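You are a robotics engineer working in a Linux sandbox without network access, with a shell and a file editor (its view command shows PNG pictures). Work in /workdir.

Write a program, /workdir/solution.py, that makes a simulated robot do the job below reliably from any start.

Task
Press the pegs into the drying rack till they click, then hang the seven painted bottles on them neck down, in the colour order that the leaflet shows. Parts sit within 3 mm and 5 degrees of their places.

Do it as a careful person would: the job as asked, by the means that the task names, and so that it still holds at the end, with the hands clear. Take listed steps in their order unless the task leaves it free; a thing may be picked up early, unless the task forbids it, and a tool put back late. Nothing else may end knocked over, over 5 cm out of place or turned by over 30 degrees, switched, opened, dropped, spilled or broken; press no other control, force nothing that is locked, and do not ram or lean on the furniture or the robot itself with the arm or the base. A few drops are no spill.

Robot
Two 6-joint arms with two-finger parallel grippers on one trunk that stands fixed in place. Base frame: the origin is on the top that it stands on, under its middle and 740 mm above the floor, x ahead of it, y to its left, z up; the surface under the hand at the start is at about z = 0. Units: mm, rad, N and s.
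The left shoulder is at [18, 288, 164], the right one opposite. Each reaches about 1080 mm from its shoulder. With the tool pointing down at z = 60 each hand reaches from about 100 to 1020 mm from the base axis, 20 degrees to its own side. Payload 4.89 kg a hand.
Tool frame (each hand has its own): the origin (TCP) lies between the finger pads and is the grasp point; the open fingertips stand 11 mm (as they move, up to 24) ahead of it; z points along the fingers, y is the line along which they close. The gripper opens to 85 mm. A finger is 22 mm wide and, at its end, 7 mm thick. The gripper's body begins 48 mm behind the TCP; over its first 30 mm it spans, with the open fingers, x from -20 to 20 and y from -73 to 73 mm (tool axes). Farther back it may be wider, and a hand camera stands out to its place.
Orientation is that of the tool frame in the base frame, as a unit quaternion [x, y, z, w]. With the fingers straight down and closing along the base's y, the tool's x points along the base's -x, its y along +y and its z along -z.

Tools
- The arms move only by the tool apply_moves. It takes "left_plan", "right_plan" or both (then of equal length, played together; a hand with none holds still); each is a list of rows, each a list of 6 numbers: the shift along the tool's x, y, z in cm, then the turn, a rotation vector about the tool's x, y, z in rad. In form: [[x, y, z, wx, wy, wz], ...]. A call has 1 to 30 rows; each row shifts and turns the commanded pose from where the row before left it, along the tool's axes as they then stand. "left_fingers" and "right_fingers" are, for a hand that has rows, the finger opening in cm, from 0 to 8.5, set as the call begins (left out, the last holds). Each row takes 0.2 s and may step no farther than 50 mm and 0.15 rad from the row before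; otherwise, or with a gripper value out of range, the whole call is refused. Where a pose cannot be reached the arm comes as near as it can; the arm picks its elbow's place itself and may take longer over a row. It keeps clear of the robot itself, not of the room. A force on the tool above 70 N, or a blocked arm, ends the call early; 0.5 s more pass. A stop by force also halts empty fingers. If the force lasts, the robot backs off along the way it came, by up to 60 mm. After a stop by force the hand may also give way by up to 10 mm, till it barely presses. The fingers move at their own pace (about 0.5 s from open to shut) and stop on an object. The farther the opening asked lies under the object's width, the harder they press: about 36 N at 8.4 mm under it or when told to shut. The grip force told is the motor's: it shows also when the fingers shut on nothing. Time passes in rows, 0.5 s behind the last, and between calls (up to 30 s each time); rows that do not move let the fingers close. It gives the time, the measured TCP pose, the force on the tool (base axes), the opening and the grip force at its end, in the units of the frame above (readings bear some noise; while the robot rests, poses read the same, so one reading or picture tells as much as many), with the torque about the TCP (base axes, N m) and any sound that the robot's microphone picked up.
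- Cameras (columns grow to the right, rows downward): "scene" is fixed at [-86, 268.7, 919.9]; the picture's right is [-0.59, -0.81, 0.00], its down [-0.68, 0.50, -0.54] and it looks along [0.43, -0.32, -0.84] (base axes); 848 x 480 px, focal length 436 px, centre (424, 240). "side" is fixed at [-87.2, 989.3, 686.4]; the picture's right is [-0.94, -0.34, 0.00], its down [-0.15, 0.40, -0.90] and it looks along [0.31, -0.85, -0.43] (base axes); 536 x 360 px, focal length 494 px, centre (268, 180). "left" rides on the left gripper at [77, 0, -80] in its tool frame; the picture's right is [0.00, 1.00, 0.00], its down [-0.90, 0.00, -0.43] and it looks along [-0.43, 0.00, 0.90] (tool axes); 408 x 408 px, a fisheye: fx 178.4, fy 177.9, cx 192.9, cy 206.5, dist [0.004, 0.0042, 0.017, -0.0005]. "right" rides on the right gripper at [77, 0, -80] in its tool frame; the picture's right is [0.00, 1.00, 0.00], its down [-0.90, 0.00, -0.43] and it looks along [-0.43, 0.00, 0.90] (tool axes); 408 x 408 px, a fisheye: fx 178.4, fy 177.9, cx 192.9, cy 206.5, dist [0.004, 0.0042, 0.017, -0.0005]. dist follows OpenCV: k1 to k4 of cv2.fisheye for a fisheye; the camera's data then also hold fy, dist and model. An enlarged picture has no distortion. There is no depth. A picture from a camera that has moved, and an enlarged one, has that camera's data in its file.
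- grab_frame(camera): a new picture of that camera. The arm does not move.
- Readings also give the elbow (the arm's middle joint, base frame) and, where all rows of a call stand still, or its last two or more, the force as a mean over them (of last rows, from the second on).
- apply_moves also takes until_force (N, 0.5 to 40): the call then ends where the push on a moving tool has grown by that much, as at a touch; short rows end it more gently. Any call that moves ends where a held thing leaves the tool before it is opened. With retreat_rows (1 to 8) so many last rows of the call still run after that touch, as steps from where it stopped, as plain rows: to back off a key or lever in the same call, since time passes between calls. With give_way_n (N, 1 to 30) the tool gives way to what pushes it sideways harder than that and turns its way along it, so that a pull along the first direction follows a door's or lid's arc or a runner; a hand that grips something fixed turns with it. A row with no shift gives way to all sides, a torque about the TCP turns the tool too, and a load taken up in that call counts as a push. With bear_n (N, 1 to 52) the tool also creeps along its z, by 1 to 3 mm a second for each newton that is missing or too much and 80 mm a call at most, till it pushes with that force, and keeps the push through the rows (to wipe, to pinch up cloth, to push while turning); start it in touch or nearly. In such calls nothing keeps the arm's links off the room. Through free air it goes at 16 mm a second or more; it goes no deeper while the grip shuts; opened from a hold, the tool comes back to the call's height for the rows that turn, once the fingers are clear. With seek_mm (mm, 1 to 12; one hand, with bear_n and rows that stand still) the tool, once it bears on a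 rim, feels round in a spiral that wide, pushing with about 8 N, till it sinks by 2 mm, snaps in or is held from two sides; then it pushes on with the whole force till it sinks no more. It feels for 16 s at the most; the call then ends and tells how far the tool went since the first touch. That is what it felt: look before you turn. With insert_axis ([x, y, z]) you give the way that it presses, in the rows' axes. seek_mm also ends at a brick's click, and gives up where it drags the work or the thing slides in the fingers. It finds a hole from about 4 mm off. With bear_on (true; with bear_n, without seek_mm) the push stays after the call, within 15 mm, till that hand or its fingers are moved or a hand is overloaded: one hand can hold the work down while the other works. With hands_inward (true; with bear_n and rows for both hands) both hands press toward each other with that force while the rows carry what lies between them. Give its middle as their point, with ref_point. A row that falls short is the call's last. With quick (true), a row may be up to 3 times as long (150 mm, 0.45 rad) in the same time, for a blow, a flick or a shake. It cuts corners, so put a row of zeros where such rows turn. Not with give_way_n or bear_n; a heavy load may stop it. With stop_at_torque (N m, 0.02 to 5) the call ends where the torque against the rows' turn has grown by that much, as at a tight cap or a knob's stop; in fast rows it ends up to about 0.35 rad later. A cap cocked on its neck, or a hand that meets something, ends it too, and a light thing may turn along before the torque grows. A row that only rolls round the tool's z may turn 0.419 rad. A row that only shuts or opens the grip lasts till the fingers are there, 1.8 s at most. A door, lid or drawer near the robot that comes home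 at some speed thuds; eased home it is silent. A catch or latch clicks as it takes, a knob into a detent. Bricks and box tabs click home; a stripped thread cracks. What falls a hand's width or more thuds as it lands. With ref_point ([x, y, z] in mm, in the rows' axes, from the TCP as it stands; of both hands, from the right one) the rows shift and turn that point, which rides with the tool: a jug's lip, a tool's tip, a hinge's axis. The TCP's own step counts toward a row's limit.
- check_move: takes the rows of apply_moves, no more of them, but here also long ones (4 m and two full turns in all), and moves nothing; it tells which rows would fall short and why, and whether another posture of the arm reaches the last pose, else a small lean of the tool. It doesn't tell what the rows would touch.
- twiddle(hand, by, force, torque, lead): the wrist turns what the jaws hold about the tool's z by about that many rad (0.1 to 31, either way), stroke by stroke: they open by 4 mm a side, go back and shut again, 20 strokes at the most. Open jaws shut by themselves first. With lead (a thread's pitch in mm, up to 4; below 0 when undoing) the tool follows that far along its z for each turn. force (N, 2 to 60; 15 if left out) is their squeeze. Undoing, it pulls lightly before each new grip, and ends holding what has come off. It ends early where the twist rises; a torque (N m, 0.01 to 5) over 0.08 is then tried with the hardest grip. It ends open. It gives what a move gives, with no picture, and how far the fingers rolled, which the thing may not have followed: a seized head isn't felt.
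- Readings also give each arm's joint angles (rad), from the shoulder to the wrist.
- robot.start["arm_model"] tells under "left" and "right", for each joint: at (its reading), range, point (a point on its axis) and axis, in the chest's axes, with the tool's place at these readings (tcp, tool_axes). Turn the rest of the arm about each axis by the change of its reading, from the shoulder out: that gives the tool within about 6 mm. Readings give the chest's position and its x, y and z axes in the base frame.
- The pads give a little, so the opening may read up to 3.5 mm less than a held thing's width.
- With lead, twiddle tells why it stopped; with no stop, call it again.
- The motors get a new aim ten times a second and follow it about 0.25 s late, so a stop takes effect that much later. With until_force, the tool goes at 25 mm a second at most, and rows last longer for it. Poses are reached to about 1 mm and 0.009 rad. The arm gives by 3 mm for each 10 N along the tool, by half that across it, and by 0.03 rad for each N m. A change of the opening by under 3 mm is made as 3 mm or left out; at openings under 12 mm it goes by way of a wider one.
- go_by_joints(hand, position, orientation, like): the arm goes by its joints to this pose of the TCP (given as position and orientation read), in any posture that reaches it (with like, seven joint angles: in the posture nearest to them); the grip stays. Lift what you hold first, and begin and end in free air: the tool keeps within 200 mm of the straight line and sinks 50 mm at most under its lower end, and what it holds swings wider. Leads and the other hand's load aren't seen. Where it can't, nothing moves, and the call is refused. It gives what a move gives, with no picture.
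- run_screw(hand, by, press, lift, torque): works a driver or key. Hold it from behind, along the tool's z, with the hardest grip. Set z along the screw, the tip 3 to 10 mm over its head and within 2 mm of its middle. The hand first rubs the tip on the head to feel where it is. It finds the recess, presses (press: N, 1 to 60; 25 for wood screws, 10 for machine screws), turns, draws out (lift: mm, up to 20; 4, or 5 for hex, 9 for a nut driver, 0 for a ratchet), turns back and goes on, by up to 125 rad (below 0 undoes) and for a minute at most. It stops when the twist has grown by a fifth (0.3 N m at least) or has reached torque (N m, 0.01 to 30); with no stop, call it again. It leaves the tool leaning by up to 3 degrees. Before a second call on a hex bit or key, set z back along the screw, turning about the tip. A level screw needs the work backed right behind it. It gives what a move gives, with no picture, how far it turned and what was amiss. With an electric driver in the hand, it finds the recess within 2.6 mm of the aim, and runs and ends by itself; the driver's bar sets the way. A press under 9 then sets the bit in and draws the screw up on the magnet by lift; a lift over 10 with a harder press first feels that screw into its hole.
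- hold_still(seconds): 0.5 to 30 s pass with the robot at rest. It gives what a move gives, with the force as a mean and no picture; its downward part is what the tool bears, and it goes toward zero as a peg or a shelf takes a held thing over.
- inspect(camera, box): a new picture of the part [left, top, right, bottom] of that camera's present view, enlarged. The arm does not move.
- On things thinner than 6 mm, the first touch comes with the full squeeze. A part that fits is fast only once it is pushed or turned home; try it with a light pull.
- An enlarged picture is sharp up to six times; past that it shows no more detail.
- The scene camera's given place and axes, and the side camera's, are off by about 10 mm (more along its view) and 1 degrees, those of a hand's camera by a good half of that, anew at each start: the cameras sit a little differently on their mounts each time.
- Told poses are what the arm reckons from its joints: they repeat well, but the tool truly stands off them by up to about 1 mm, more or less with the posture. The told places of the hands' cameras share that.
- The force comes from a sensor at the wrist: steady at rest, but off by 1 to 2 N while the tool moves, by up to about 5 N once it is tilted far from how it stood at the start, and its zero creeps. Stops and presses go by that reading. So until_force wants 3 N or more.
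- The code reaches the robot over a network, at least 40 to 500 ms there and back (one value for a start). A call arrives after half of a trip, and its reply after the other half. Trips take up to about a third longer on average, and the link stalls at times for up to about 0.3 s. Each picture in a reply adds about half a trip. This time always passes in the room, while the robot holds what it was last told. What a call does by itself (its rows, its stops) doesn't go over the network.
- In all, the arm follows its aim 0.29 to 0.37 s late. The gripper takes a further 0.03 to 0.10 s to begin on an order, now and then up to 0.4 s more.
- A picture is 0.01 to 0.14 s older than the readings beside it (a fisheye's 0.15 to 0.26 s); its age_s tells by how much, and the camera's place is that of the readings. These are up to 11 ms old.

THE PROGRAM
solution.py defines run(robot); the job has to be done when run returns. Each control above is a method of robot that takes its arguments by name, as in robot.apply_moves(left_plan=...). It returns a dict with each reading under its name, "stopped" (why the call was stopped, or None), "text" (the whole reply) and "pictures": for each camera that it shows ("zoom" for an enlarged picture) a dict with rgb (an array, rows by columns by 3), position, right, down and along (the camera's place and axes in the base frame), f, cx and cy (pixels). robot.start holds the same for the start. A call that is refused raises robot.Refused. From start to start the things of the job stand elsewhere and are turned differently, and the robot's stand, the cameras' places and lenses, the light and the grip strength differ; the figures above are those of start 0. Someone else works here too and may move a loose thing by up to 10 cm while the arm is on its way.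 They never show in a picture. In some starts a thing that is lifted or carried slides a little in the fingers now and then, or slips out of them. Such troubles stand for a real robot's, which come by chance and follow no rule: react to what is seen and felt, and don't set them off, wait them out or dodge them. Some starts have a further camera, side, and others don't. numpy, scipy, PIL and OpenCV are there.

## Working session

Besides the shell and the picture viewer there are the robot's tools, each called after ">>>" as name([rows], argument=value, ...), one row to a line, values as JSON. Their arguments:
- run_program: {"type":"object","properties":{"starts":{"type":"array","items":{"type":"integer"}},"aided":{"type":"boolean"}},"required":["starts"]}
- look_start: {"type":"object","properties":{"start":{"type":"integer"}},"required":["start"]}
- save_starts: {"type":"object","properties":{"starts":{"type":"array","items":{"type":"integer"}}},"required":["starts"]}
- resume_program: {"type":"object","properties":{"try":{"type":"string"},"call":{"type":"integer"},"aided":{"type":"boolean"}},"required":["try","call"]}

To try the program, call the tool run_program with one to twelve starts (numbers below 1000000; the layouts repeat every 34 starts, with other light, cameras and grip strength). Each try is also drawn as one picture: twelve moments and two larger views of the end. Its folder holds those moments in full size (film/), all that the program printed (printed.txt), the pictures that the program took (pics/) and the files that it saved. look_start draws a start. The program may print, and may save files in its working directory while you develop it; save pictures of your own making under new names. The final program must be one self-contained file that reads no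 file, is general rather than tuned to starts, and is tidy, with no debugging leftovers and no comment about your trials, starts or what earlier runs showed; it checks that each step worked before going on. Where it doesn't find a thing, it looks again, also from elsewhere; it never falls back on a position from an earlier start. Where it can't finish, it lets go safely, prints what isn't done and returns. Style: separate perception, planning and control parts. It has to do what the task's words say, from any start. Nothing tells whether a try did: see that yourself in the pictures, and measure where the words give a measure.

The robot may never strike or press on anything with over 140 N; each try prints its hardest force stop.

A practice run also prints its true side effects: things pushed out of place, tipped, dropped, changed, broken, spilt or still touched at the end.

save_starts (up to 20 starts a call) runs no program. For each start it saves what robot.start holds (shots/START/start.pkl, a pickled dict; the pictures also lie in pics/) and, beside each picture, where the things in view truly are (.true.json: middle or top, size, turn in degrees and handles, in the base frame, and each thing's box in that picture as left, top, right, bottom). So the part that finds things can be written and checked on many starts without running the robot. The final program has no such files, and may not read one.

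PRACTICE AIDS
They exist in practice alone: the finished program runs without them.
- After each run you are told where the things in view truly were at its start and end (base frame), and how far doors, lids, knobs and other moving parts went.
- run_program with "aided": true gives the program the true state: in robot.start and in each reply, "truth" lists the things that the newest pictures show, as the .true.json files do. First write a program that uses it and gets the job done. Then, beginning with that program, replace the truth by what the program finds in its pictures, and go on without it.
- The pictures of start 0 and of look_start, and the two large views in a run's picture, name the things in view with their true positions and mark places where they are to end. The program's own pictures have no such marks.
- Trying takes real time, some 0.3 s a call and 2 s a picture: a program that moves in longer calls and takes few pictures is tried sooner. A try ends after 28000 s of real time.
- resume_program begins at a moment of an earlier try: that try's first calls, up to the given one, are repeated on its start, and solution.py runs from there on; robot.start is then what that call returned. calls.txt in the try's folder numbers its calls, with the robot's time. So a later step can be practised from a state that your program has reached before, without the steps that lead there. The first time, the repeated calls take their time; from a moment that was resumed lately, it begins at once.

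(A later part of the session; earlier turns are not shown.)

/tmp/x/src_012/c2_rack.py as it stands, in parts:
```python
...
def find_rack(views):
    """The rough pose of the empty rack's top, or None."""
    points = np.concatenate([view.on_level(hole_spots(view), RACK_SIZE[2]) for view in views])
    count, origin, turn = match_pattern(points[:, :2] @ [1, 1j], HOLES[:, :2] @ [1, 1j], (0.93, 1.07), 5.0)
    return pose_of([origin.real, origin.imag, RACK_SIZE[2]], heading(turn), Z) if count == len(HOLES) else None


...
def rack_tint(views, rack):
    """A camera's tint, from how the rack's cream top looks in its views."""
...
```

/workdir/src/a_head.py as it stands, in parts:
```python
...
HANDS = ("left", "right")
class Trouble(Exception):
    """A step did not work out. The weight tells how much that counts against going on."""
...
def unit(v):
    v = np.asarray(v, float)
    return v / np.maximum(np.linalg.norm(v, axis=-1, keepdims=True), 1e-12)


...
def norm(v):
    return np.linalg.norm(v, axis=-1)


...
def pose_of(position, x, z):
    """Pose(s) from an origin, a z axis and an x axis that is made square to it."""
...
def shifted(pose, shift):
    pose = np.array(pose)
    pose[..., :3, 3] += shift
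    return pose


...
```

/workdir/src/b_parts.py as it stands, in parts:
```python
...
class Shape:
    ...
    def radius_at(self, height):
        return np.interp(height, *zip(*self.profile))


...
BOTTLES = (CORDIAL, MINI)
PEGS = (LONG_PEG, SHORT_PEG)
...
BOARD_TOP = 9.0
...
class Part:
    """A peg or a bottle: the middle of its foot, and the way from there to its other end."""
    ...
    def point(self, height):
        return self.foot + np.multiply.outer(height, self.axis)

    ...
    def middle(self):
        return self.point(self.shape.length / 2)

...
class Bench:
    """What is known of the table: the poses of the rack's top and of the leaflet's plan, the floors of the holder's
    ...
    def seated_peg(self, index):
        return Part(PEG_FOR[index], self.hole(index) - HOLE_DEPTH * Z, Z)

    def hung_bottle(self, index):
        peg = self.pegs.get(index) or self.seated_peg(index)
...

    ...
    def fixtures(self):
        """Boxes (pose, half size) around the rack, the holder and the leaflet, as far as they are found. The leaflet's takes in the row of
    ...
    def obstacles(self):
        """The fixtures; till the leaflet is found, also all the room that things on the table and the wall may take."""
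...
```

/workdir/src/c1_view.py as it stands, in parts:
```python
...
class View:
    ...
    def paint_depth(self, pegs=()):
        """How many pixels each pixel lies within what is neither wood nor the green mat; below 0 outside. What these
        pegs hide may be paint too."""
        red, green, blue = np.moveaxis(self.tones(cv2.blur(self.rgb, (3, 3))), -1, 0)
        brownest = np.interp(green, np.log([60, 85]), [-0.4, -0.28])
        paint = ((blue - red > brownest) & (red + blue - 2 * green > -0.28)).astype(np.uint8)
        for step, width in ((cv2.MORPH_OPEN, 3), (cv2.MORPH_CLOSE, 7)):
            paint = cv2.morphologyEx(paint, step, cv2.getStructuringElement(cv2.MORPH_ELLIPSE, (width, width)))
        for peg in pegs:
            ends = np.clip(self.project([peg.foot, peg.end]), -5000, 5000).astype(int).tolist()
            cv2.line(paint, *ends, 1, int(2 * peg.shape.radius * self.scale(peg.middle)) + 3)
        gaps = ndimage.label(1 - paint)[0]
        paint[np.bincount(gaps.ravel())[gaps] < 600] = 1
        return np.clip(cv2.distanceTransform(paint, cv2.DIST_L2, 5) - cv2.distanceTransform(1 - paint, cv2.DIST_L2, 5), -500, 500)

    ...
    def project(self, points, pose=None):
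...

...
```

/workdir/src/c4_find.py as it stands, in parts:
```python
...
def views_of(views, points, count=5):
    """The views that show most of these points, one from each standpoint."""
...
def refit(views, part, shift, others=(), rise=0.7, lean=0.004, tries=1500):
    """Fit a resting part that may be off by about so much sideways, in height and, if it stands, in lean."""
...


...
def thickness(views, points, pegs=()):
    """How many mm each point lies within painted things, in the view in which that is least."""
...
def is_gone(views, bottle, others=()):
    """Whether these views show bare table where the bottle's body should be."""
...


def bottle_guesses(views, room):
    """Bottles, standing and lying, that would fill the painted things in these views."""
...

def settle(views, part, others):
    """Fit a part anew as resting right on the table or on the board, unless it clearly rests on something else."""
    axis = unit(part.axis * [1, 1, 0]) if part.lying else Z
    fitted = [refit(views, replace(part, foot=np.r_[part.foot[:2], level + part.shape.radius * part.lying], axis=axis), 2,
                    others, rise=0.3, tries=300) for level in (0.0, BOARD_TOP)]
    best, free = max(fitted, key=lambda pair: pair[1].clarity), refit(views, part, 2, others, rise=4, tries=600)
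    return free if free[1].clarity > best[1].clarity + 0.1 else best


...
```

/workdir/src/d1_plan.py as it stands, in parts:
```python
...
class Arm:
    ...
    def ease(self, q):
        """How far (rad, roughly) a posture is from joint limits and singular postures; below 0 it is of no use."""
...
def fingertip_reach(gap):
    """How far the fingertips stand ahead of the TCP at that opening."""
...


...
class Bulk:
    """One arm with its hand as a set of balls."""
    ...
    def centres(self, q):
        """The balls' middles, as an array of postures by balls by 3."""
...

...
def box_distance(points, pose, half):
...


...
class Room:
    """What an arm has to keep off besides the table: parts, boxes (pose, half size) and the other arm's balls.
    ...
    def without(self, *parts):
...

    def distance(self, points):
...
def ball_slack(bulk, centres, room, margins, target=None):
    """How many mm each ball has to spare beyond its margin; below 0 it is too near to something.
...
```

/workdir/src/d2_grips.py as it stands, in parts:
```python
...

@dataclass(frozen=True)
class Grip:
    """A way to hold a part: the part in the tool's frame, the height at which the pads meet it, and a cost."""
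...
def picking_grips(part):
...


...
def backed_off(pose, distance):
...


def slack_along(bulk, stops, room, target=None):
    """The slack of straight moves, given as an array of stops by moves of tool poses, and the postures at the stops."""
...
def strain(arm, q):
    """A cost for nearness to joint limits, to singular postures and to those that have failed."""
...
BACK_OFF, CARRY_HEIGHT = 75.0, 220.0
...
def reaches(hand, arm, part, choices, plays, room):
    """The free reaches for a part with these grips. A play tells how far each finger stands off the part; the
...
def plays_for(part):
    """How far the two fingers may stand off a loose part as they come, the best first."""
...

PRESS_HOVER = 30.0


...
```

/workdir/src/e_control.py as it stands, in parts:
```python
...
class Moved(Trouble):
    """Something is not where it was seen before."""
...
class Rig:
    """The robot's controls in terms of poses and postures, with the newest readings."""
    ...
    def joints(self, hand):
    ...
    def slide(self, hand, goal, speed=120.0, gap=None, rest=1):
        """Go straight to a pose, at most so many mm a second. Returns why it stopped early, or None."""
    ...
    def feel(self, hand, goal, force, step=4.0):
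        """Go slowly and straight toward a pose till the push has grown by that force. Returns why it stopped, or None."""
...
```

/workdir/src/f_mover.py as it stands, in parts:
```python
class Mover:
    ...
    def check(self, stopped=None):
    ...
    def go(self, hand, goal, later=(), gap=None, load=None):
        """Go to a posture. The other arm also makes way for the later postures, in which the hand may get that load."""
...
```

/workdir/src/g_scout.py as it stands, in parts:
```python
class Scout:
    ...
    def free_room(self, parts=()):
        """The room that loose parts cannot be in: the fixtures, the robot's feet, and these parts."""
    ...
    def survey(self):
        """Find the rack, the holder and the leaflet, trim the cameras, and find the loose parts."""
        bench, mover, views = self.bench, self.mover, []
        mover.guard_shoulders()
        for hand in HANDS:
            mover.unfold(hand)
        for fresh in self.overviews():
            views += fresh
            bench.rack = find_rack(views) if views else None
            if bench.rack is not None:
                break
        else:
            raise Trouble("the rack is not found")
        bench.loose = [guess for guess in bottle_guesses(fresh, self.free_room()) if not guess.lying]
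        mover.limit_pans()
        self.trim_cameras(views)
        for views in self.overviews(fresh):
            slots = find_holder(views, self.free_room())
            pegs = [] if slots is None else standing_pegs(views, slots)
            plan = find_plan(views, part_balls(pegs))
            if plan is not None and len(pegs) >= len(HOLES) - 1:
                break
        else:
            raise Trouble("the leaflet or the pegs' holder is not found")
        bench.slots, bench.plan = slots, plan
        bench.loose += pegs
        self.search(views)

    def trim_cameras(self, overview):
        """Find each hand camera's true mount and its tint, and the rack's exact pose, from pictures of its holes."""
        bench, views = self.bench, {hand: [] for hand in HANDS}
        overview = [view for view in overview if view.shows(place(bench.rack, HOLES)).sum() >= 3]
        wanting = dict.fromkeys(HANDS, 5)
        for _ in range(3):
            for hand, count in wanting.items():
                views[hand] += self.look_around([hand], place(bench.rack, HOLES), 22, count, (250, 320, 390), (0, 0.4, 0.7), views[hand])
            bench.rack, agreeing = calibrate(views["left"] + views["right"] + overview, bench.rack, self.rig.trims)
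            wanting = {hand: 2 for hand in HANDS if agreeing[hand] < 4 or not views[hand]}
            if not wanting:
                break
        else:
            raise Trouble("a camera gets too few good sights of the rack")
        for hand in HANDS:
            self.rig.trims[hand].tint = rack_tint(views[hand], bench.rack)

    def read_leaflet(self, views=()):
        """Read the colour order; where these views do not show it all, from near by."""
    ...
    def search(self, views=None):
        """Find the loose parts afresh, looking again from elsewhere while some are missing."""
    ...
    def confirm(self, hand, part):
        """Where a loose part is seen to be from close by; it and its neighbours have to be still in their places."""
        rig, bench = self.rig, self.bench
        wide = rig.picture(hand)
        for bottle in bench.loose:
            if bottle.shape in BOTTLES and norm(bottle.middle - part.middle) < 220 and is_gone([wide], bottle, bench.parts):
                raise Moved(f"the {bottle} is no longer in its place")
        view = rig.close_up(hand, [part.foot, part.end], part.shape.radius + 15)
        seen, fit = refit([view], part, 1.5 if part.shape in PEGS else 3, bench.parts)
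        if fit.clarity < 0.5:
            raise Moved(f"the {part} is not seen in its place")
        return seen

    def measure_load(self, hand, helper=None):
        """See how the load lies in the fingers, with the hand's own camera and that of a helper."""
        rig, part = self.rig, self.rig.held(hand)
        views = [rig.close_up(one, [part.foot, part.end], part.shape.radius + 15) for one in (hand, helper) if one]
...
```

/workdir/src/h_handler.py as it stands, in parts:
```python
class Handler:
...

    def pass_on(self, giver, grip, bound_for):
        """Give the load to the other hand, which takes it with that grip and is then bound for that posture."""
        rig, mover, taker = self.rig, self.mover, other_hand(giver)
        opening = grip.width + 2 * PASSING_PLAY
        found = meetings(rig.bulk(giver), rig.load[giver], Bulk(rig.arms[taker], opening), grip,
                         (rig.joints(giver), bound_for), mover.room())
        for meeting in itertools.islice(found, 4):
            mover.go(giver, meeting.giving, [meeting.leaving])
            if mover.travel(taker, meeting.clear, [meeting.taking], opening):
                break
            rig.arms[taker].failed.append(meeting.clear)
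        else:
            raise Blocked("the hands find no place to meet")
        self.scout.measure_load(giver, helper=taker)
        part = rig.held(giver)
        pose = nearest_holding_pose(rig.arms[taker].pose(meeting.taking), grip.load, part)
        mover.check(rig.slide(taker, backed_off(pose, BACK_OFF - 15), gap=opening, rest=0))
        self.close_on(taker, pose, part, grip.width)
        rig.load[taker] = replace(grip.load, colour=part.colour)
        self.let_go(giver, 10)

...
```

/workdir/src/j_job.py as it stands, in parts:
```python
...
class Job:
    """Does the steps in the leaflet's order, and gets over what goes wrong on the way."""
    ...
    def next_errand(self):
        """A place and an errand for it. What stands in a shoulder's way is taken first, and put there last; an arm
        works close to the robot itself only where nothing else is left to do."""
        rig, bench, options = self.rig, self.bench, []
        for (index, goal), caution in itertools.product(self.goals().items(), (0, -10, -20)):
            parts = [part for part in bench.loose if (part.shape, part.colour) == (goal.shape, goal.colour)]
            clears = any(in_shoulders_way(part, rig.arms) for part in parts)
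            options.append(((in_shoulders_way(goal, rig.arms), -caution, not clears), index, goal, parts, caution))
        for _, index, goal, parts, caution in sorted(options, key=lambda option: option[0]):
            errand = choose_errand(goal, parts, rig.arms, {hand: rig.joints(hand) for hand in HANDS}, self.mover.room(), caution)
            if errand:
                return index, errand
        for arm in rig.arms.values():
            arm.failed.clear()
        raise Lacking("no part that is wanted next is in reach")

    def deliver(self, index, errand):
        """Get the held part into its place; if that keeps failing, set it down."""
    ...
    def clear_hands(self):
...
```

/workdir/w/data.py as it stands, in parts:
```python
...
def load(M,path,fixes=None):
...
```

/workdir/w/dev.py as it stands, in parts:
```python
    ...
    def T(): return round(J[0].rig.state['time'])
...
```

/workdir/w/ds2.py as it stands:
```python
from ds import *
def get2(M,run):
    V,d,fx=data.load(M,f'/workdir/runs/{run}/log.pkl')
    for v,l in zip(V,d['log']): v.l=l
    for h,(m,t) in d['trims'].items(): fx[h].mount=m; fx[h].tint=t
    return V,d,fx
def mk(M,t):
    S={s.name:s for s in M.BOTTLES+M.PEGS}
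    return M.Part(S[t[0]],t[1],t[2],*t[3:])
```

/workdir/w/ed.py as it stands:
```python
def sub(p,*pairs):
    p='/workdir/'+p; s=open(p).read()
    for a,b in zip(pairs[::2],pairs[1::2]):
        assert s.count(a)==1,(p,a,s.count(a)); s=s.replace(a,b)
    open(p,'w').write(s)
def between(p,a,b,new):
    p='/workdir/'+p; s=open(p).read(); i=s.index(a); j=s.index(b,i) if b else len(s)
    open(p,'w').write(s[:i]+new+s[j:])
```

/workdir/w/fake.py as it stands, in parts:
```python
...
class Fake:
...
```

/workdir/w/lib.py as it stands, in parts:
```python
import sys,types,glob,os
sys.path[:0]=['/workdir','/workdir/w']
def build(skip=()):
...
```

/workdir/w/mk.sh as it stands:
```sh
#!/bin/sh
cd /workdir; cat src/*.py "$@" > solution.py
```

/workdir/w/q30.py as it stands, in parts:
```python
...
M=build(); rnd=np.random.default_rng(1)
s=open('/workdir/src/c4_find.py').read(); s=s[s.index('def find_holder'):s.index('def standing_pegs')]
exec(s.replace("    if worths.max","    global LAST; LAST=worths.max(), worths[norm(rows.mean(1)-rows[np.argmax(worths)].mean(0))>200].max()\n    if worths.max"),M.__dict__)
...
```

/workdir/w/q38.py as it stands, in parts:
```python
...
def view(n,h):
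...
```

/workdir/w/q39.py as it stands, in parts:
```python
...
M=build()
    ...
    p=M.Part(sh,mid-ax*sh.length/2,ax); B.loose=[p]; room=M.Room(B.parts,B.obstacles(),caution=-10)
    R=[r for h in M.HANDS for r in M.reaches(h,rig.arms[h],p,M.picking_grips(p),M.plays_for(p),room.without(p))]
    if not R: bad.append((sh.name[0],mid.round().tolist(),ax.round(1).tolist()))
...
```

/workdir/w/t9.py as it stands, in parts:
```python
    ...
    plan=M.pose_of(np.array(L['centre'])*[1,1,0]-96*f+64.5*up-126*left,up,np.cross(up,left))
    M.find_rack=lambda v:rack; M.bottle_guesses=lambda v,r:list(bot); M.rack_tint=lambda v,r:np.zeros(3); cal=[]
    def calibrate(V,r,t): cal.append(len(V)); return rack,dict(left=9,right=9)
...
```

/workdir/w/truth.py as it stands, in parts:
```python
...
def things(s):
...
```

```bash
cd /workdir; cat > w/e1.py <<'E'
import sys; sys.path.insert(0,'/workdir/w')
from ed import *
sub('src/c4_find.py',
'''def settle(views, part, others):
    """Fit a part anew as resting right on the table or on the board, unless it clearly rests on something else."""
    axis = unit(part.axis * [1, 1, 0]) if part.lying else Z
    fitted = [refit(views, replace(part, foot=np.r_[part.foot[:2], level + part.shape.radius * part.lying], axis=axis), 2,
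                    others, rise=0.3, tries=300) for level in (0.0, BOARD_TOP)]
''','''def standing_bottles(views, room):
    """Roughly where bottles stand. Each is fitted in one view at a time, so the cameras need not be trimmed yet."""
    return [guess for guess in bottle_guesses(views, room) if not guess.lying and any(
        refit([view], guess, 5, rise=4, tries=400)[1].clarity > 0.55 for view in views_of(views, guess.middle[None]))]


def settle(views, part, others):
    """Fit a part anew as resting right on the table or on the board, unless it clearly rests on something else."""
    axis = unit(part.axis * [1, 1, 0]) if part.lying else Z
    sight = part.middle - np.mean([view.eye for view in views_of(views, part.middle[None]) or views], 0)
    feet = [part.foot + (level + part.shape.radius * part.lying - part.foot[2]) / sight[2] * sight for level in (0.0, BOARD_TOP)]
    fitted = [refit(views, replace(part, foot=foot, axis=axis), 2, others, rise=0.3, tries=300) for foot in feet]
''')
sub('src/g_scout.py',
'''[guess for guess in bottle_guesses(fresh, self.free_room()) if not guess.lying]''','''standing_bottles(fresh, self.free_room())''',
'''            if not wanting:
                break
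        else:
            raise Trouble("a camera gets too few good sights of the rack")
        for hand in HANDS:
            self.rig.trims[hand].tint = rack_tint(views[hand], bench.rack)
''','''            if not wanting:
                break
        if min(agreeing.values()) < 3:
            raise Trouble("a camera gets too few good sights of the rack")
        for hand in HANDS:
            own = views[hand] or [view for view in overview if view.camera == hand]
            self.rig.trims[hand].tint = rack_tint(own, bench.rack)
''',
'''        seen, fit = refit([view], part, 1.5 if part.shape in PEGS else 3, bench.parts)
        if fit.clarity < 0.5:
''','''        seen, fit = refit([view], part, 1.5 if part.shape in PEGS else 3, bench.parts)
        if part.shape in BOTTLES and fit.clarity < 0.8:
            settled = settle([view], seen, [other for other in bench.parts if other is not part])
            seen, fit = settled if settled[1].clarity > fit.clarity + 0.07 else (seen, fit)
        if fit.clarity < 0.5:
''',
'''            raise Moved(f"the {part} is not seen in its place")
        return seen
''','''            raise Moved(f"the {part} is not seen in its place")
        if abs(seen.middle[2] - part.middle[2]) > 6:
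            part.foot, part.axis = seen.foot, seen.axis
            raise Trouble(f"the {part} rests at another height than it seemed from afar")
        return seen
''')
sub('src/d2_grips.py',
'''PRESS_HOVER = 30.0
''','''PRESS_HOVER = 30.0
''',
'''@dataclass
class Meeting:''','''def rolling_strokes(arm, bottle, room):
    """Ways in which the shut fingertips can roll a lying bottle into the open, from just behind it to over its top:
    for each a cost, the posture backed off from its start, the pose at its start and the stroke."""
    found, radius = [], bottle.shape.radius
    spine, level = bottle.point(np.linspace(0.1, 0.9, 5) * bottle.shape.length), replace(room, floor=-100)
    leans, turns = np.array([0, 0.25, 0.5])[:, None, None], np.arange(8)[:, None] * np.pi / 4
    for way in np.outer((1, -1), unit(np.cross(Z, bottle.axis))):
        openness = level.distance(spine + 25 * way).min()
        down, ahead = -np.sin(leans) * way - np.cos(leans) * Z, np.cos(leans) * way - np.sin(leans) * Z
        edge = bottle.point(0.4 * bottle.shape.length) + (radius + 2) * (0.5 * Z - 0.87 * way)
        tips = edge - (11 * np.abs(np.cos(turns)) + 7 * np.abs(np.sin(turns))) * ahead
        starts = backed_off(pose_of(tips, np.cos(turns) * ahead + np.sin(turns) * bottle.axis, down), fingertip_reach(0))
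        starts, stroke = starts.reshape(-1, 4, 4), radius * (2 * way + 0.45 * Z)
        ends = shifted(starts, stroke)
        spare, q = slack_along(Bulk(arm, 0), [backed_off(starts, BACK_OFF), starts, ends, backed_off(ends, BACK_OFF)], room)
        cost = strain(arm, q).max(0) + 45 * np.maximum(8 - spare, 0) - 20 * openness
        found += [(cost[i], q[0, i], starts[i], stroke) for i in np.flatnonzero((spare >= 0) & (openness > radius + 3))]
    return found


@dataclass
class Meeting:''')
sub('src/h_handler.py',
'''    def pass_on(self, giver''','''    def roll_free(self, bottle):
        """Roll a bottle that lies where no grip has room a little way into the open, if a hand can."""
        rig, mover, room = self.rig, self.mover, self.mover.room().without(bottle)
        options = [(hand, *way) for hand in HANDS for way in rolling_strokes(rig.arms[hand], bottle, room)]
        if options:
            hand, _, clear, start, stroke = min(options, key=lambda option: option[1])
            mover.go(hand, clear, [rig.arms[hand].joints(start)], gap=0)
            start = shifted(start, self.scout.confirm(hand, bottle).middle - bottle.middle)
            mover.check(rig.slide(hand, backed_off(start, 15), gap=0, rest=0))
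            if not rig.feel(hand, start, self.TOUCH):
                rig.feel(hand, shifted(start, stroke), 12)
            mover.check(rig.slide(hand, backed_off(rig.aim[hand], BACK_OFF), 60))

    def pass_on(self, giver''')
sub('src/j_job.py',
'''        for arm in rig.arms.values():
            arm.failed.clear()
        raise Lacking''','''        for arm in rig.arms.values():
            arm.failed.clear()
        for part in [part for option in options for part in option[3] if part.lying and part.shape in BOTTLES][:1]:
            self.handler.roll_free(part)
        raise Lacking''')
E
python w/e1.py; cd w; cat lib.py | head -20; python - <<'E'
s=open('q39.py').read()
a=s.index("    R=[r for h")
s=s[:a]+'''    for rolls in range(4):
        R=[r for h in M.HANDS for r in M.reaches(h,rig.arms[h],p,M.picking_grips(p),M.plays_for(p),room.without(p))]
        if R: break
        O=[w for h in M.HANDS for w in M.rolling_strokes(rig.arms[h],p,M.replace(room.without(p),caution=0))]
        if not O: rolls=-1-rolls; break
        p.foot=p.foot+min(O,key=lambda o:o[0])[3]*[.5,.5,0]
    costs.append(rolls)
    if not R: bad.append((sh.name[0],mid.round().tolist(),ax.round(1).tolist(),rolls))
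print(len(cases),len(bad),round(time.time()-t0),bad); print(M.Counter(costs),costs[0])
'''
open('q41.py','w').write(s)
E
python q41.py 60
```

```text
import sys,types,glob,os
sys.path[:0]=['/workdir','/workdir/w']
def build(skip=()):
    M=types.ModuleType('M'); sys.modules['M']=M
    for f in sorted(glob.glob('/workdir/src/*.py')):
        if not os.path.basename(f).startswith(tuple(skip)) : exec(compile(open(f).read(),f,'exec'),M.__dict__)
    return M
61 13 25 [('c', [185.0, 358.0, 24.0], [0.1, -1.0, 0.0], -1), ('m', [185.0, 141.0, 20.0], [0.3, 1.0, 0.0], -1), ('m', [222.0, 395.0, 20.0], [-1.0, 0.1, 0.0], -1), ('m', [236.0, 386.0, 20.0], [-1.0, -0.0, 0.0], -1), ('c', [179.0, 301.0, 24.0], [-0.1, 1.0, 0.0], -1), ('m', [222.0, 389.0, 20.0], [-1.0, -0.1, 0.0], -1), ('c', [181.0, 316.0, 24.0], [0.2, -1.0, 0.0], -1), ('m', [190.0, 312.0, 20.0], [0.2, -1.0, 0.0], -1), ('m', [180.0, 333.0, 20.0], [-0.2, 1.0, 0.0], -1), ('m', [189.0, 328.0, 20.0], [0.2, 1.0, 0.0], -1), ('m', [187.0, 305.0, 20.0], [-0.1, 1.0, 0.0], -1), ('m', [280.0, 387.0, 20.0], [-1.0, 0.0, 0.0], -1), ('m', [189.0, 343.0, 20.0], [0.2, 1.0, 0.0], -1)]
Counter({0: 45, -1: 13, 1: 3}) 1
```

```bash
cd /workdir/w; cat > q42.py <<'E'
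from ds2 import *
from fake import Fake
M=build(); Z=M.Z
V,d,f2=get2(M,'017_start2046'); del V
rig=M.Rig(Fake(6,M)); B=M.Bench(d['rack'],d['plan'],d['slots'],d['order'])
for mid,ax,idx,way in (([185,141,20.],[0.3,1,0],5,-M.X),([280,387,20.],[-1,0,0],5,M.Y),([222,395,20.],[-1,0.1,0],5,M.Y),([190,312,20.],[0.2,-1,0],5,-M.X)):
  B.pegs={i:B.seated_peg(i) for i in range(7)}; B.bottles={i:B.hung_bottle(i) for i in range(7) if i!=idx}
  ax=M.unit(ax); p=M.Part(M.MINI,np.array(mid)-ax*50,ax); room=M.Room(B.parts,B.obstacles(),caution=0); print(mid)
  w=np.cross(Z,ax); way=w*np.sign(w@way)
  for h in M.HANDS:
    arm=rig.arms[h]; res=[]
    for lean in (-0.3,0,0.25,0.5,0.7,0.9):
     for tilt in (0,-0.4,0.4,-0.8,0.8):
      for turn in np.arange(8)*np.pi/4:
        down,ahead=-np.sin(lean)*way-np.cos(lean)*Z,np.cos(lean)*way-np.sin(lean)*Z
        down,along=np.cos(tilt)*down+np.sin(tilt)*ax,np.cos(tilt)*ax-np.sin(tilt)*down
        edge=p.point(40)+22*(0.5*Z-0.87*way); tips=edge-(11*abs(np.cos(turn))+7*abs(np.sin(turn)))*ahead
        s=M.backed_off(M.pose_of(tips,np.cos(turn)*ahead+np.sin(turn)*along,down),24); e=M.shifted(s,40*way+9*Z)
        q=arm.joints(np.array([s,e,M.backed_off(s,75),M.backed_off(e,75)]))
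        if (arm.ease(q)<0).any(): continue
        b=M.Bulk(arm,0); S=M.ball_slack(b,b.centres(q),room,M.WORKING); i,j=np.unravel_index(S.argmin(),S.shape)
        res.append((round(S.min(),1),lean,tilt,round(np.degrees(turn)),int(i),int(b.group[j]),b.centres(q)[i,j].round().tolist()))
    for r in sorted(res)[::-1][:4]: print('  ',h,*r)
E
python q42.py
```

```text
[185, 141, 20.0]
   left 3.5 0.25 0 180 0 4 [259.0, 108.0, 177.0]
   left 2.5 0.25 0.4 180 0 5 [209.0, 119.0, 36.0]
   left 2.5 0.25 0.4 0 0 5 [209.0, 119.0, 36.0]
   left 1.4 0.25 0.4 135 0 5 [207.0, 115.0, 34.0]
   right 4.8 0.5 -0.4 315 0 5 [209.0, 127.0, 38.0]
   right 4.1 0.7 -0.4 315 1 4 [38.0, 293.0, 254.0]
   right 4.1 0.7 -0.4 225 1 4 [38.0, 293.0, 254.0]
   right 4.1 0.5 -0.4 180 0 5 [204.0, 130.0, 34.0]
[280, 387, 20.0]
   left 4.2 0.7 0.8 225 0 5 [299.0, 369.0, 40.0]
   left 4.2 0.7 0.8 45 0 5 [299.0, 369.0, 40.0]
   left 2.6 0.5 0.8 225 0 5 [298.0, 353.0, 36.0]
   left 2.6 0.5 0.8 45 0 5 [298.0, 353.0, 36.0]
   right -7.7 -0.3 0.8 180 0 5 [295.0, 350.0, 25.0]
   right -7.7 -0.3 0.8 0 0 5 [295.0, 350.0, 25.0]
   right -8.1 -0.3 0.8 315 0 5 [298.0, 359.0, 25.0]
   right -8.1 -0.3 0.8 270 0 5 [298.0, 359.0, 25.0]
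[222, 395, 20.0]
   left 4.3 0.7 0.8 225 0 5 [244.0, 366.0, 40.0]
   left 4.3 0.7 0.8 45 0 5 [244.0, 366.0, 40.0]
   left 3.1 0.7 0.8 180 0 5 [235.0, 372.0, 33.0]
   left 3.1 0.7 0.8 0 0 5 [235.0, 372.0, 33.0]
   right -7.6 0 0 180 0 4 [251.0, 362.0, 143.0]
   right -10.3 0 0.4 180 1 4 [273.0, 315.0, 156.0]
   right -12.5 0 0 225 0 4 [282.0, 297.0, 157.0]
   right -16.9 0 0.4 0 0 4 [272.0, 317.0, 144.0]
[190, 312, 20.0]
   left -2.8 0.7 -0.8 315 0 4 [219.0, 217.0, 108.0]
   left -7.3 0.7 -0.8 0 0 4 [210.0, 236.0, 131.0]
   left -9.2 0.7 -0.8 135 2 4 [236.0, 142.0, 152.0]
   left -11.3 0.5 -0.8 135 1 4 [234.0, 197.0, 114.0]
   right -8.8 0.5 -0.4 180 0 2 [236.0, 79.0, 195.0]
   right -8.8 0.5 -0.4 0 0 2 [236.0, 79.0, 195.0]
   right -10.2 0.5 -0.4 90 0 2 [233.0, 79.0, 193.0]
   right -10.8 0.5 -0.4 315 0 4 [210.0, 250.0, 141.0]
```

```bash
cd /workdir; cat > w/e2.py <<'E'
import sys; sys.path.insert(0,'/workdir/w')
from ed import *
s=open('src/d2_grips.py').read()
a=s.index('def rolling_strokes'); b=s.index('@dataclass\nclass Meeting')
s=s[:a]+'''def rolling_strokes(arm, bottle, room):
    """Ways in which the shut fingertips can roll a lying bottle into the open, from just behind it to over its top:
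    for each a cost, the posture backed off from its start, the pose at its start and the stroke."""
    found, shape = [], bottle.shape
    heights = np.linspace(0.1, 0.9, 5) * shape.length
    choices = itertools.product((0, 0.25, 0.5, 0.7), (0, -0.4, 0.4, -0.8, 0.8), np.arange(8) * np.pi / 4)
    lean, tilt, turn = np.array(list(choices)).T[..., None]
    for way in np.outer((1, -1), unit(np.cross(Z, bottle.axis))):
        openness = (replace(room, floor=-100).distance(bottle.point(heights) + 25 * way) - shape.radius_at(heights)).min()
        ahead = np.cos(lean) * way - np.sin(lean) * Z
        down = np.sin(tilt) * bottle.axis - np.cos(tilt) * (np.sin(lean) * way + np.cos(lean) * Z)
        edge = bottle.point(0.4 * shape.length) + (shape.radius + 2) * (0.5 * Z - 0.87 * way)
        tips = edge - (11 * np.abs(np.cos(turn)) + 7 * np.abs(np.sin(turn))) * ahead
        starts = backed_off(pose_of(tips, np.cos(turn) * ahead + np.sin(turn) * np.cross(down, ahead), down), fingertip_reach(0))
        stroke = shape.radius * (2 * way + 0.45 * Z)
        ends = shifted(starts, stroke)
        spare, q = slack_along(Bulk(arm, 0), [backed_off(starts, BACK_OFF), starts, ends, backed_off(ends, BACK_OFF)], room)
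        cost = strain(arm, q).max(0) + 45 * np.maximum(8 - spare, 0) + 400 * np.abs(tilt[:, 0]) - 20 * openness
        found += [(cost[i], q[0, i], starts[i], stroke) for i in np.flatnonzero((spare >= 0) & (openness > 3))]
    return found


'''+s[b:]
open('src/d2_grips.py','w').write(s)
E
python w/e2.py; cd w; python q41.py 60
```

```text
61 2 30 [('m', [187.0, 305.0, 20.0], [-0.1, 1.0, 0.0], -1), ('m', [189.0, 343.0, 20.0], [0.2, 1.0, 0.0], -1)]
Counter({0: 45, 1: 12, -1: 2, 3: 1, 2: 1}) 1
```

```bash
cd /workdir; python - <<'E'
import sys; sys.path.insert(0,'w')
from truth import things
for n in range(34):
    L=[(t['name'][0],[round(x) for x in t['centre']]) for t in things(n) if t['name'] in('mini bottle','cordial bottle') and t['tilt']>45]
    if L: print(n,L,end='; ')
E
cat > w/roll.py <<'E'


def work(self):
    self.scout.survey()
    for p in [p for p in self.bench.loose if p.lying]:
        try:
            self.handler.roll_free(p)
        except Trouble as t:
            print('T', t)
            self.handler.roll_free(p)
        print('rolled', p, p.middle.round(), p.axis.round(2).tolist())
        self.clear_hands()
    self.scout.search()
Job.work = work
E
w/mk.sh w/roll.py w/dev.py
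```

```text
0 [('c', [484, -380, 24])]; 1 [('m', [149, 96, 20])]; 2 [('m', [142, -41, 19]), ('m', [135, -103, 20])]; 4 [('m', [138, -310, 20])]; 6 [('m', [136, -105, 20]), ('m', [371, 110, 20])]; 7 [('c', [393, -375, 24])]; 8 [('m', [145, -17, 19]), ('m', [136, -72, 20])]; 10 [('m', [263, -347, 20])]; 12 [('c', [451, -288, 24])]; 13 [('m', [140, -206, 20]), ('m', [274, -299, 20]), ('m', [138, -153, 20])]; 15 [('m', [145, -101, 20]), ('m', [140, -179, 20])]; 17 [('m', [139, -14, 20])]; 19 [('m', [142, -270, 20])]; 21 [('m', [147, -675, 20]), ('c', [430, -782, 24]), ('c', [489, -785, 24])]; 22 [('m', [426, 58, 20]), ('m', [292, -400, 19])]; 25 [('m', [91, -206, 20])]; 32 [('m', [137, -81, 20])]; 33 [('m', [152, -609, 20])]; 
```

>>> run_program(starts=[2080,2081,2087], aided=true)

```text
start 2080: the program ran to its end; ended at 136 s after 90 calls; force stops 0; side effects: none; picture: runs/018_start2080/film.png
truly, at the start (base frame, mm): mini bottle middle [263.0, -178.0, 59.0], turned -95.0 degrees; mini bottle middle [136.0, -105.0, 20.0], turned 88.0 degrees; mini bottle middle [371.0, 109.0, 20.0], turned 180.0 degrees; mini bottle middle [283.0, -113.0, 59.0], turned -50.0 degrees; cordial bottle middle [388.0, -349.0, 65.0], turned -41.0 degrees; cordial bottle middle [383.0, 12.0, 74.0], turned 144.0 degrees; cordial bottle middle [382.0, -219.0, 74.0], turned 25.0 degrees; short peg middle [460.0, 1.0, 80.0], turned -90.0 degrees; short peg middle [460.0, -83.0, 80.0], turned -90.0 degrees; short peg middle [460.0, -125.0, 80.0], turned -90.0 degrees; short peg middle [460.0, -251.0, 80.0], turned -90.0 degrees; long peg middle [460.0, -41.0, 95.0], turned -90.0 degrees; long peg middle [460.0, -167.0, 95.0], turned -90.0 degrees; long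 peg middle [460.0, -209.0, 95.0], turned -90.0 degrees; drying rack leaflet middle [625.0, 51.0, 133.0], turned -92.0 degrees; bottle board middle [350.0, -125.0, 22.0], turned -90.0 degrees
truly, at the end (base frame, mm): mini bottle middle [263.0, -178.0, 59.0], turned -95.0 degrees; mini bottle middle [137.0, -70.0, 20.0], turned 88.0 degrees; mini bottle middle [371.0, 109.0, 20.0], turned 180.0 degrees; mini bottle middle [283.0, -113.0, 59.0], turned -50.0 degrees; cordial bottle middle [388.0, -349.0, 65.0], turned -41.0 degrees; cordial bottle middle [383.0, 12.0, 74.0], turned 144.0 degrees; cordial bottle middle [382.0, -219.0, 74.0], turned 25.0 degrees; short peg middle [460.0, 1.0, 80.0], turned -90.0 degrees; short peg middle [460.0, -83.0, 80.0], turned -90.0 degrees; short peg middle [460.0, -125.0, 80.0], turned -90.0 degrees; short peg middle [460.0, -251.0, 80.0], turned -90.0 degrees; long peg middle [460.0, -41.0, 95.0], turned -90.0 degrees; long peg middle [460.0, -167.0, 95.0], turned -90.0 degrees; long peg middle [460.0, -209.0, 95.0], turned -90.0 degrees; drying rack leaflet middle [625.0, 51.0, 133.0], turned -92.0 degrees; drying rack middle [280.0, 215.0, 14.0], turned -90.0 degrees
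rolled white mini bottle [ 137. -105.   20.] [-1.0, 0.03, -0.0]
T the pink cordial bottle is no longer in its place
Stopping: the pink cordial bottle is no longer in its place.
Not done: the long peg for place 1 is not pressed home; the long peg for place 2 is not pressed home; the long peg for place 3 is not pressed home; the short pe
END 136

start 2081: the program ran to its end; ended at 218 s after 156 calls; force stops 0; side effects: none; picture: runs/018_start2081/film.png
truly, at the start (base frame, mm): mini bottle middle [224.0, -188.0, 59.0], turned -57.0 degrees; mini bottle middle [231.0, -269.0, 59.0], turned -48.0 degrees; mini bottle middle [250.0, -2.0, 59.0], turned -90.0 degrees; mini bottle middle [244.0, -119.0, 59.0], turned 104.0 degrees; cordial bottle middle [537.0, -270.0, 65.0], turned 143.0 degrees; cordial bottle middle [325.0, -62.0, 74.0], turned -22.0 degrees; cordial bottle middle [393.0, -375.0, 24.0], turned 3.0 degrees; short peg middle [460.0, 1.0, 80.0], turned -90.0 degrees; short peg middle [460.0, -83.0, 80.0], turned -90.0 degrees; short peg middle [460.0, -125.0, 80.0], turned -90.0 degrees; short peg middle [460.0, -251.0, 80.0], turned -90.0 degrees; long peg middle [460.0, -41.0, 95.0], turned -90.0 degrees; long peg middle [460.0, -167.0, 95.0], turned -90.0 degrees; long peg middle [460.0, -209.0, 95.0], turned -90.0 degrees; drying rack leaflet middle [624.0, 172.0, 133.0], turned -91.0 degrees; bottle board middle [350.0, -125.0, 22.0], turned -90.0 degrees
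truly, at the end (base frame, mm): mini bottle middle [224.0, -188.0, 59.0], turned -57.0 degrees; mini bottle middle [231.0, -269.0, 59.0], turned -48.0 degrees; mini bottle middle [250.0, -2.0, 59.0], turned -90.0 degrees; mini bottle middle [244.0, -119.0, 59.0], turned 104.0 degrees; cordial bottle middle [537.0, -270.0, 65.0], turned 143.0 degrees; cordial bottle middle [325.0, -62.0, 74.0], turned -22.0 degrees; cordial bottle middle [345.0, -377.0, 24.0], turned -177.0 degrees; short peg middle [460.0, 1.0, 80.0], turned -90.0 degrees; short peg middle [460.0, -83.0, 80.0], turned -90.0 degrees; short peg middle [460.0, -125.0, 80.0], turned -90.0 degrees; short peg middle [460.0, -251.0, 80.0], turned -90.0 degrees; long peg middle [460.0, -41.0, 95.0], turned -90.0 degrees; long peg middle [460.0, -167.0, 95.0], turned -90.0 degrees; long peg middle [460.0, -209.0, 95.0], turned -90.0 degrees; bottle board middle [350.0, -125.0, 22.0], turned -90.0 degrees
rolled black cordial bottle [ 393. -376.   24.] [0.04, -1.0, -0.0]
Not done: the long peg for place 1 is not pressed home; the long peg for place 2 is not pressed home; the long peg for place 3 is not pressed home; the short pe
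END 218

start 2087: the program ran to its end; ended at 141 s after 93 calls; force stops 0; side effects: none; picture: runs/018_start2087/film.png
truly, at the start (base frame, mm): mini bottle middle [140.0, -206.0, 20.0], turned 87.0 degrees; mini bottle middle [274.0, -299.0, 20.0], turned 179.0 degrees; mini bottle middle [415.0, 2.0, 59.0], turned -106.0 degrees; mini bottle middle [138.0, -153.0, 20.0], turned -92.0 degrees; cordial bottle middle [539.0, -180.0, 65.0], turned 77.0 degrees; cordial bottle middle [318.0, 20.0, 74.0], turned 149.0 degrees; cordial bottle middle [411.0, -77.0, 74.0], turned -19.0 degrees; short peg middle [460.0, 51.0, 80.0], turned -90.0 degrees; short peg middle [460.0, -33.0, 80.0], turned -90.0 degrees; short peg middle [460.0, -75.0, 80.0], turned -90.0 degrees; short peg middle [460.0, -201.0, 80.0], turned -90.0 degrees; long peg middle [460.0, 9.0, 95.0], turned -90.0 degrees; long peg middle [460.0, -117.0, 95.0], turned -90.0 degrees; long peg middle [460.0, -159.0, 95.0], turned -90.0 degrees; drying rack leaflet middle [629.0, 215.0, 133.0], turned -91.0 degrees; bottle board middle [350.0, -75.0, 22.0], turned -90.0 degrees
truly, at the end (base frame, mm): mini bottle middle [140.0, -206.0, 20.0], turned 87.0 degrees; mini bottle middle [274.0, -299.0, 20.0], turned 179.0 degrees; mini bottle middle [415.0, 2.0, 59.0], turned -106.0 degrees; mini bottle middle [140.0, -107.0, 20.0], turned 88.0 degrees; cordial bottle middle [539.0, -180.0, 65.0], turned 77.0 degrees; cordial bottle middle [318.0, 20.0, 74.0], turned 149.0 degrees; cordial bottle middle [411.0, -77.0, 74.0], turned -19.0 degrees; short peg middle [460.0, 51.0, 80.0], turned -90.0 degrees; short peg middle [460.0, -33.0, 80.0], turned -90.0 degrees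; short peg middle [460.0, -75.0, 80.0], turned -90.0 degrees; short peg middle [460.0, -201.0, 80.0], turned -90.0 degrees; long peg middle [460.0, 9.0, 95.0], turned -90.0 degrees; long peg middle [460.0, -117.0, 95.0], turned -90.0 degrees; long peg middle [460.0, -159.0, 95.0], turned -90.0 degrees; bottle board middle [350.0, -75.0, 22.0], turned -90.0 degrees
rolled pink mini bottle [ 138. -153.   20.] [-1.0, 0.03, -0.0]
T the pink mini bottle is no longer in its place
Stopping: the pink mini bottle is no longer in its place.
Not done: the long peg for place 1 is not pressed home; the long peg for place 2 is not pressed home; the long peg for place 3 is not pressed home; the short pe
END 141
```

```bash
cd /workdir/w; grep -v "^7[0-9] " ../runs/018_start2080/out.txt | cut -c1-200 | head; cat > q43.py <<'E'
from ds2 import *
M=build(); V,d,fx=get2(M,'018_start2080')
W=[v for v in V if v.tag=='confirm' and v.dist is not None]; v=W[-1]; P=[mk(M,t) for t in v.l['parts']]
b=[p for p in P if str(p)=='pink cordial bottle'][0]
pts=b.point(np.array([0.25,0.35,0.45])*130); print(v.project(pts),M.thickness([v],pts),v.eye,fx[v.camera].tint)
im=v.rgb[...,::-1].copy()
for q in v.project(pts): cv2.circle(im,tuple(int(x) for x in q),1,(0,255,0),-1)
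pd=cv2.cvtColor((v.paint_depth()>0).astype(np.uint8)*255,cv2.COLOR_GRAY2BGR)
print([v.rgb[int(q[1]),int(q[0])] for q in v.project(pts)])
cv2.imwrite('a.png',cv2.resize(np.hstack([im,pd]),None,fx=1.8,fy=1.8))
E
python q43.py
```

```text
83 calibrate [280.8 214.8  28.6] 0.01 {'left': 7, 'right': 5}
83 search ['black', 'pink', 'black', 'pink', 'white', 'blue', 'pink'] missing [] [('black cordial bottle', [388.0, -350.0, 65.0], ''), ('pink cordial bottle', [384.0, 11.0, 74.0], ''), ('black cordial
109 confirm c0.82/1.0 [-0.  -0.7  0.5] err [ 0.5 -0.3  0.9] tilt 90.0/90
rolled white mini bottle [ 137. -105.   20.] [-1.0, 0.03, -0.0]
T the pink cordial bottle is no longer in its place
Stopping: the pink cordial bottle is no longer in its place.
Not done: the long peg for place 1 is not pressed home; the long peg for place 2 is not pressed home; the long peg for place 3 is not pressed home; the short peg for place 4 is not pressed home; the s
END 136
[[235.85 124.76]
 [245.53 132.39]
 [256.07 141.11]] [-3.8  -8.37 -3.26] [499.87  40.71 144.03] [-0.01 -0.03 -0.01]
[array([110,  74,  73], dtype=uint8), array([114,  78,  77], dtype=uint8), array([118,  80,  83], dtype=uint8)]
```

View /workdir/w/a.png

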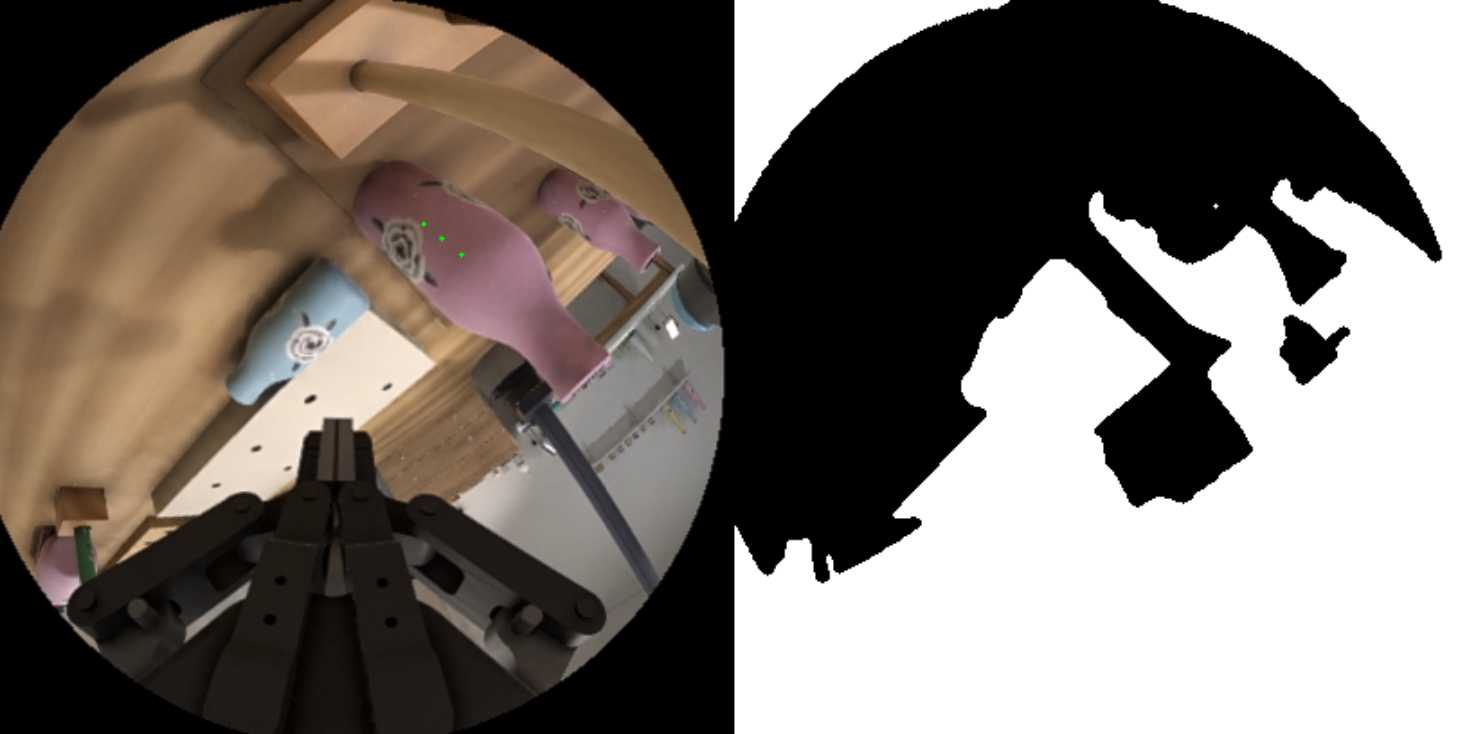

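```bash
cd /workdir; cat > w/e3.py <<'E'
import sys; sys.path.insert(0,'/workdir/w')
from ed import *
sub('src/c1_view.py',
'''        brownest = np.interp(green, np.log([60, 85]), [-0.4, -0.28])
        paint = ((blue - red > brownest) & (red + blue - 2 * green > -0.28)).astype(np.uint8)
''','''        brownest, pinkness = np.interp(green, np.log([60, 85]), [-0.4, -0.28]), red + blue - 2 * green
        paint = ((blue - red > brownest) & (pinkness > -0.28) | (pinkness > 0.28)).astype(np.uint8)
''')
E
python w/e3.py; cd w; python q43.py | head -3; cat > q44.py <<'E'
from ds2 import *
import sys,glob
M=build(); n=0
for run in sorted(sum([glob.glob(f'/workdir/runs/{a}*/log.pkl') for a in sys.argv[1:]],[])):
    run=run.split('/')[-2]; V,d,fx=get2(M,run)
    for v in V:
        if v.tag!='confirm' or v.dist is None: continue
        P=[mk(M,t) for t in v.l['parts']]
        for b in P:
            if b.shape in M.BOTTLES and M.norm(b.middle-v.tcp[:3,3])<330 and M.box_distance(b.middle,d['rack'],np.array([70,150,200]))>0:
                n+=1
                if M.is_gone([v],b,P): print(run,v.l['time'],b,b.middle.round(),[np.round(t['centre']).tolist() for t in v.l['truth'] or [] if t['name']==b.shape.name and M.norm(b.middle-t['centre'])<30])
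    del V,d
print(n)
E
(python q44.py 014 015 018 > o1.txt &  python q25.py 015 017_start2046 018 > o2.txt; wait); cat o1.txt o2.txt
```

```text
[[235.85 124.76]
 [245.53 132.39]
 [256.07 141.11]] [17.34 18.62 21.86] [499.87  40.71 144.03] [-0.01 -0.03 -0.01]
018_start2087 136.8 pink mini bottle [ 138. -153.   20.] []
018_start2087 138.3 pink mini bottle [ 138. -153.   20.] []
1303
015_start103 7 -c[527, -118, 65] +c[524, -117, 74] | 3
015_start111 7
015_start120 7 | 3
015_start121 7 -c[460, -238, 65]
015_start124 7
015_start125 7 | 7 -c[524, -710, 65] | 7 | 7
015_start126 7 -c[368, -645, 74] +c[369, -649, 65] | 7
015_start127 7
015_start128 7
015_start130 7
015_start131 7
015_start133 7
017_start2046 7 -m[371, 110, 20] -c[388, -349, 65] +m[370, 109, 29] +c[387, -346, 74] | 3
018_start2080 7
018_start2081 7 | 7 -c[537, -270, 65] | 7
018_start2087 7 -m[274, -299, 20] +m[274, -297, 29]
[163, 8, 5]
```

```bash
cd /workdir/w; sed -i 's/M.bottle_guesses=lambda v,r:list(bot)/M.standing_bottles=lambda v,r:[b for b in bot if not b.lying]/' t9.py; (python t9.py 4 6 9 > o1.txt & python t9.py 21 25 33 > o2.txt; wait); cat o1.txt o2.txt; python - <<'E'
from ds2 import *
M=build()
V,d,fx=data.load(M,'/workdir/runs/017_start2044/log.pkl'); W=[v for v in V if v.tag=='tile']
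feet=[(M.pose_of([60,y,0],M.X,M.Z),np.array([60,60,200])) for y in (420,-420)]
t=time.process_time(); print([(str(p),p.middle.tolist()) for p in M.standing_bottles(W,M.Room([],M.Bench(M.find_rack(W)).fixtures()+feet))],time.process_time()-t)
E
cd ..; w/mk.sh; python -c "import solution"
```

```text
4 741 283 25 [5, 5, 3] OK
6 791 292 25 [5, 5, 3] OK
9 747 285 22 [5, 5, 3] OK
21 731 279 18 [5, 5, 3] OK
25 786 291 23 [5, 5, 3] OK
33 748 283 19 [5, 5, 3] OK
[('cordial bottle', [368.0, -304.0, 69.5]), ('cordial bottle', [380.0, -680.0, 69.5]), ('cordial bottle', [328.0, -532.0, 69.5]), ('mini bottle', [292.0, -280.0, 54.5]), ('mini bottle', [256.0, -412.0, 54.5]), ('mini bottle', [252.0, -472.0, 54.5])] 5.376231069
```

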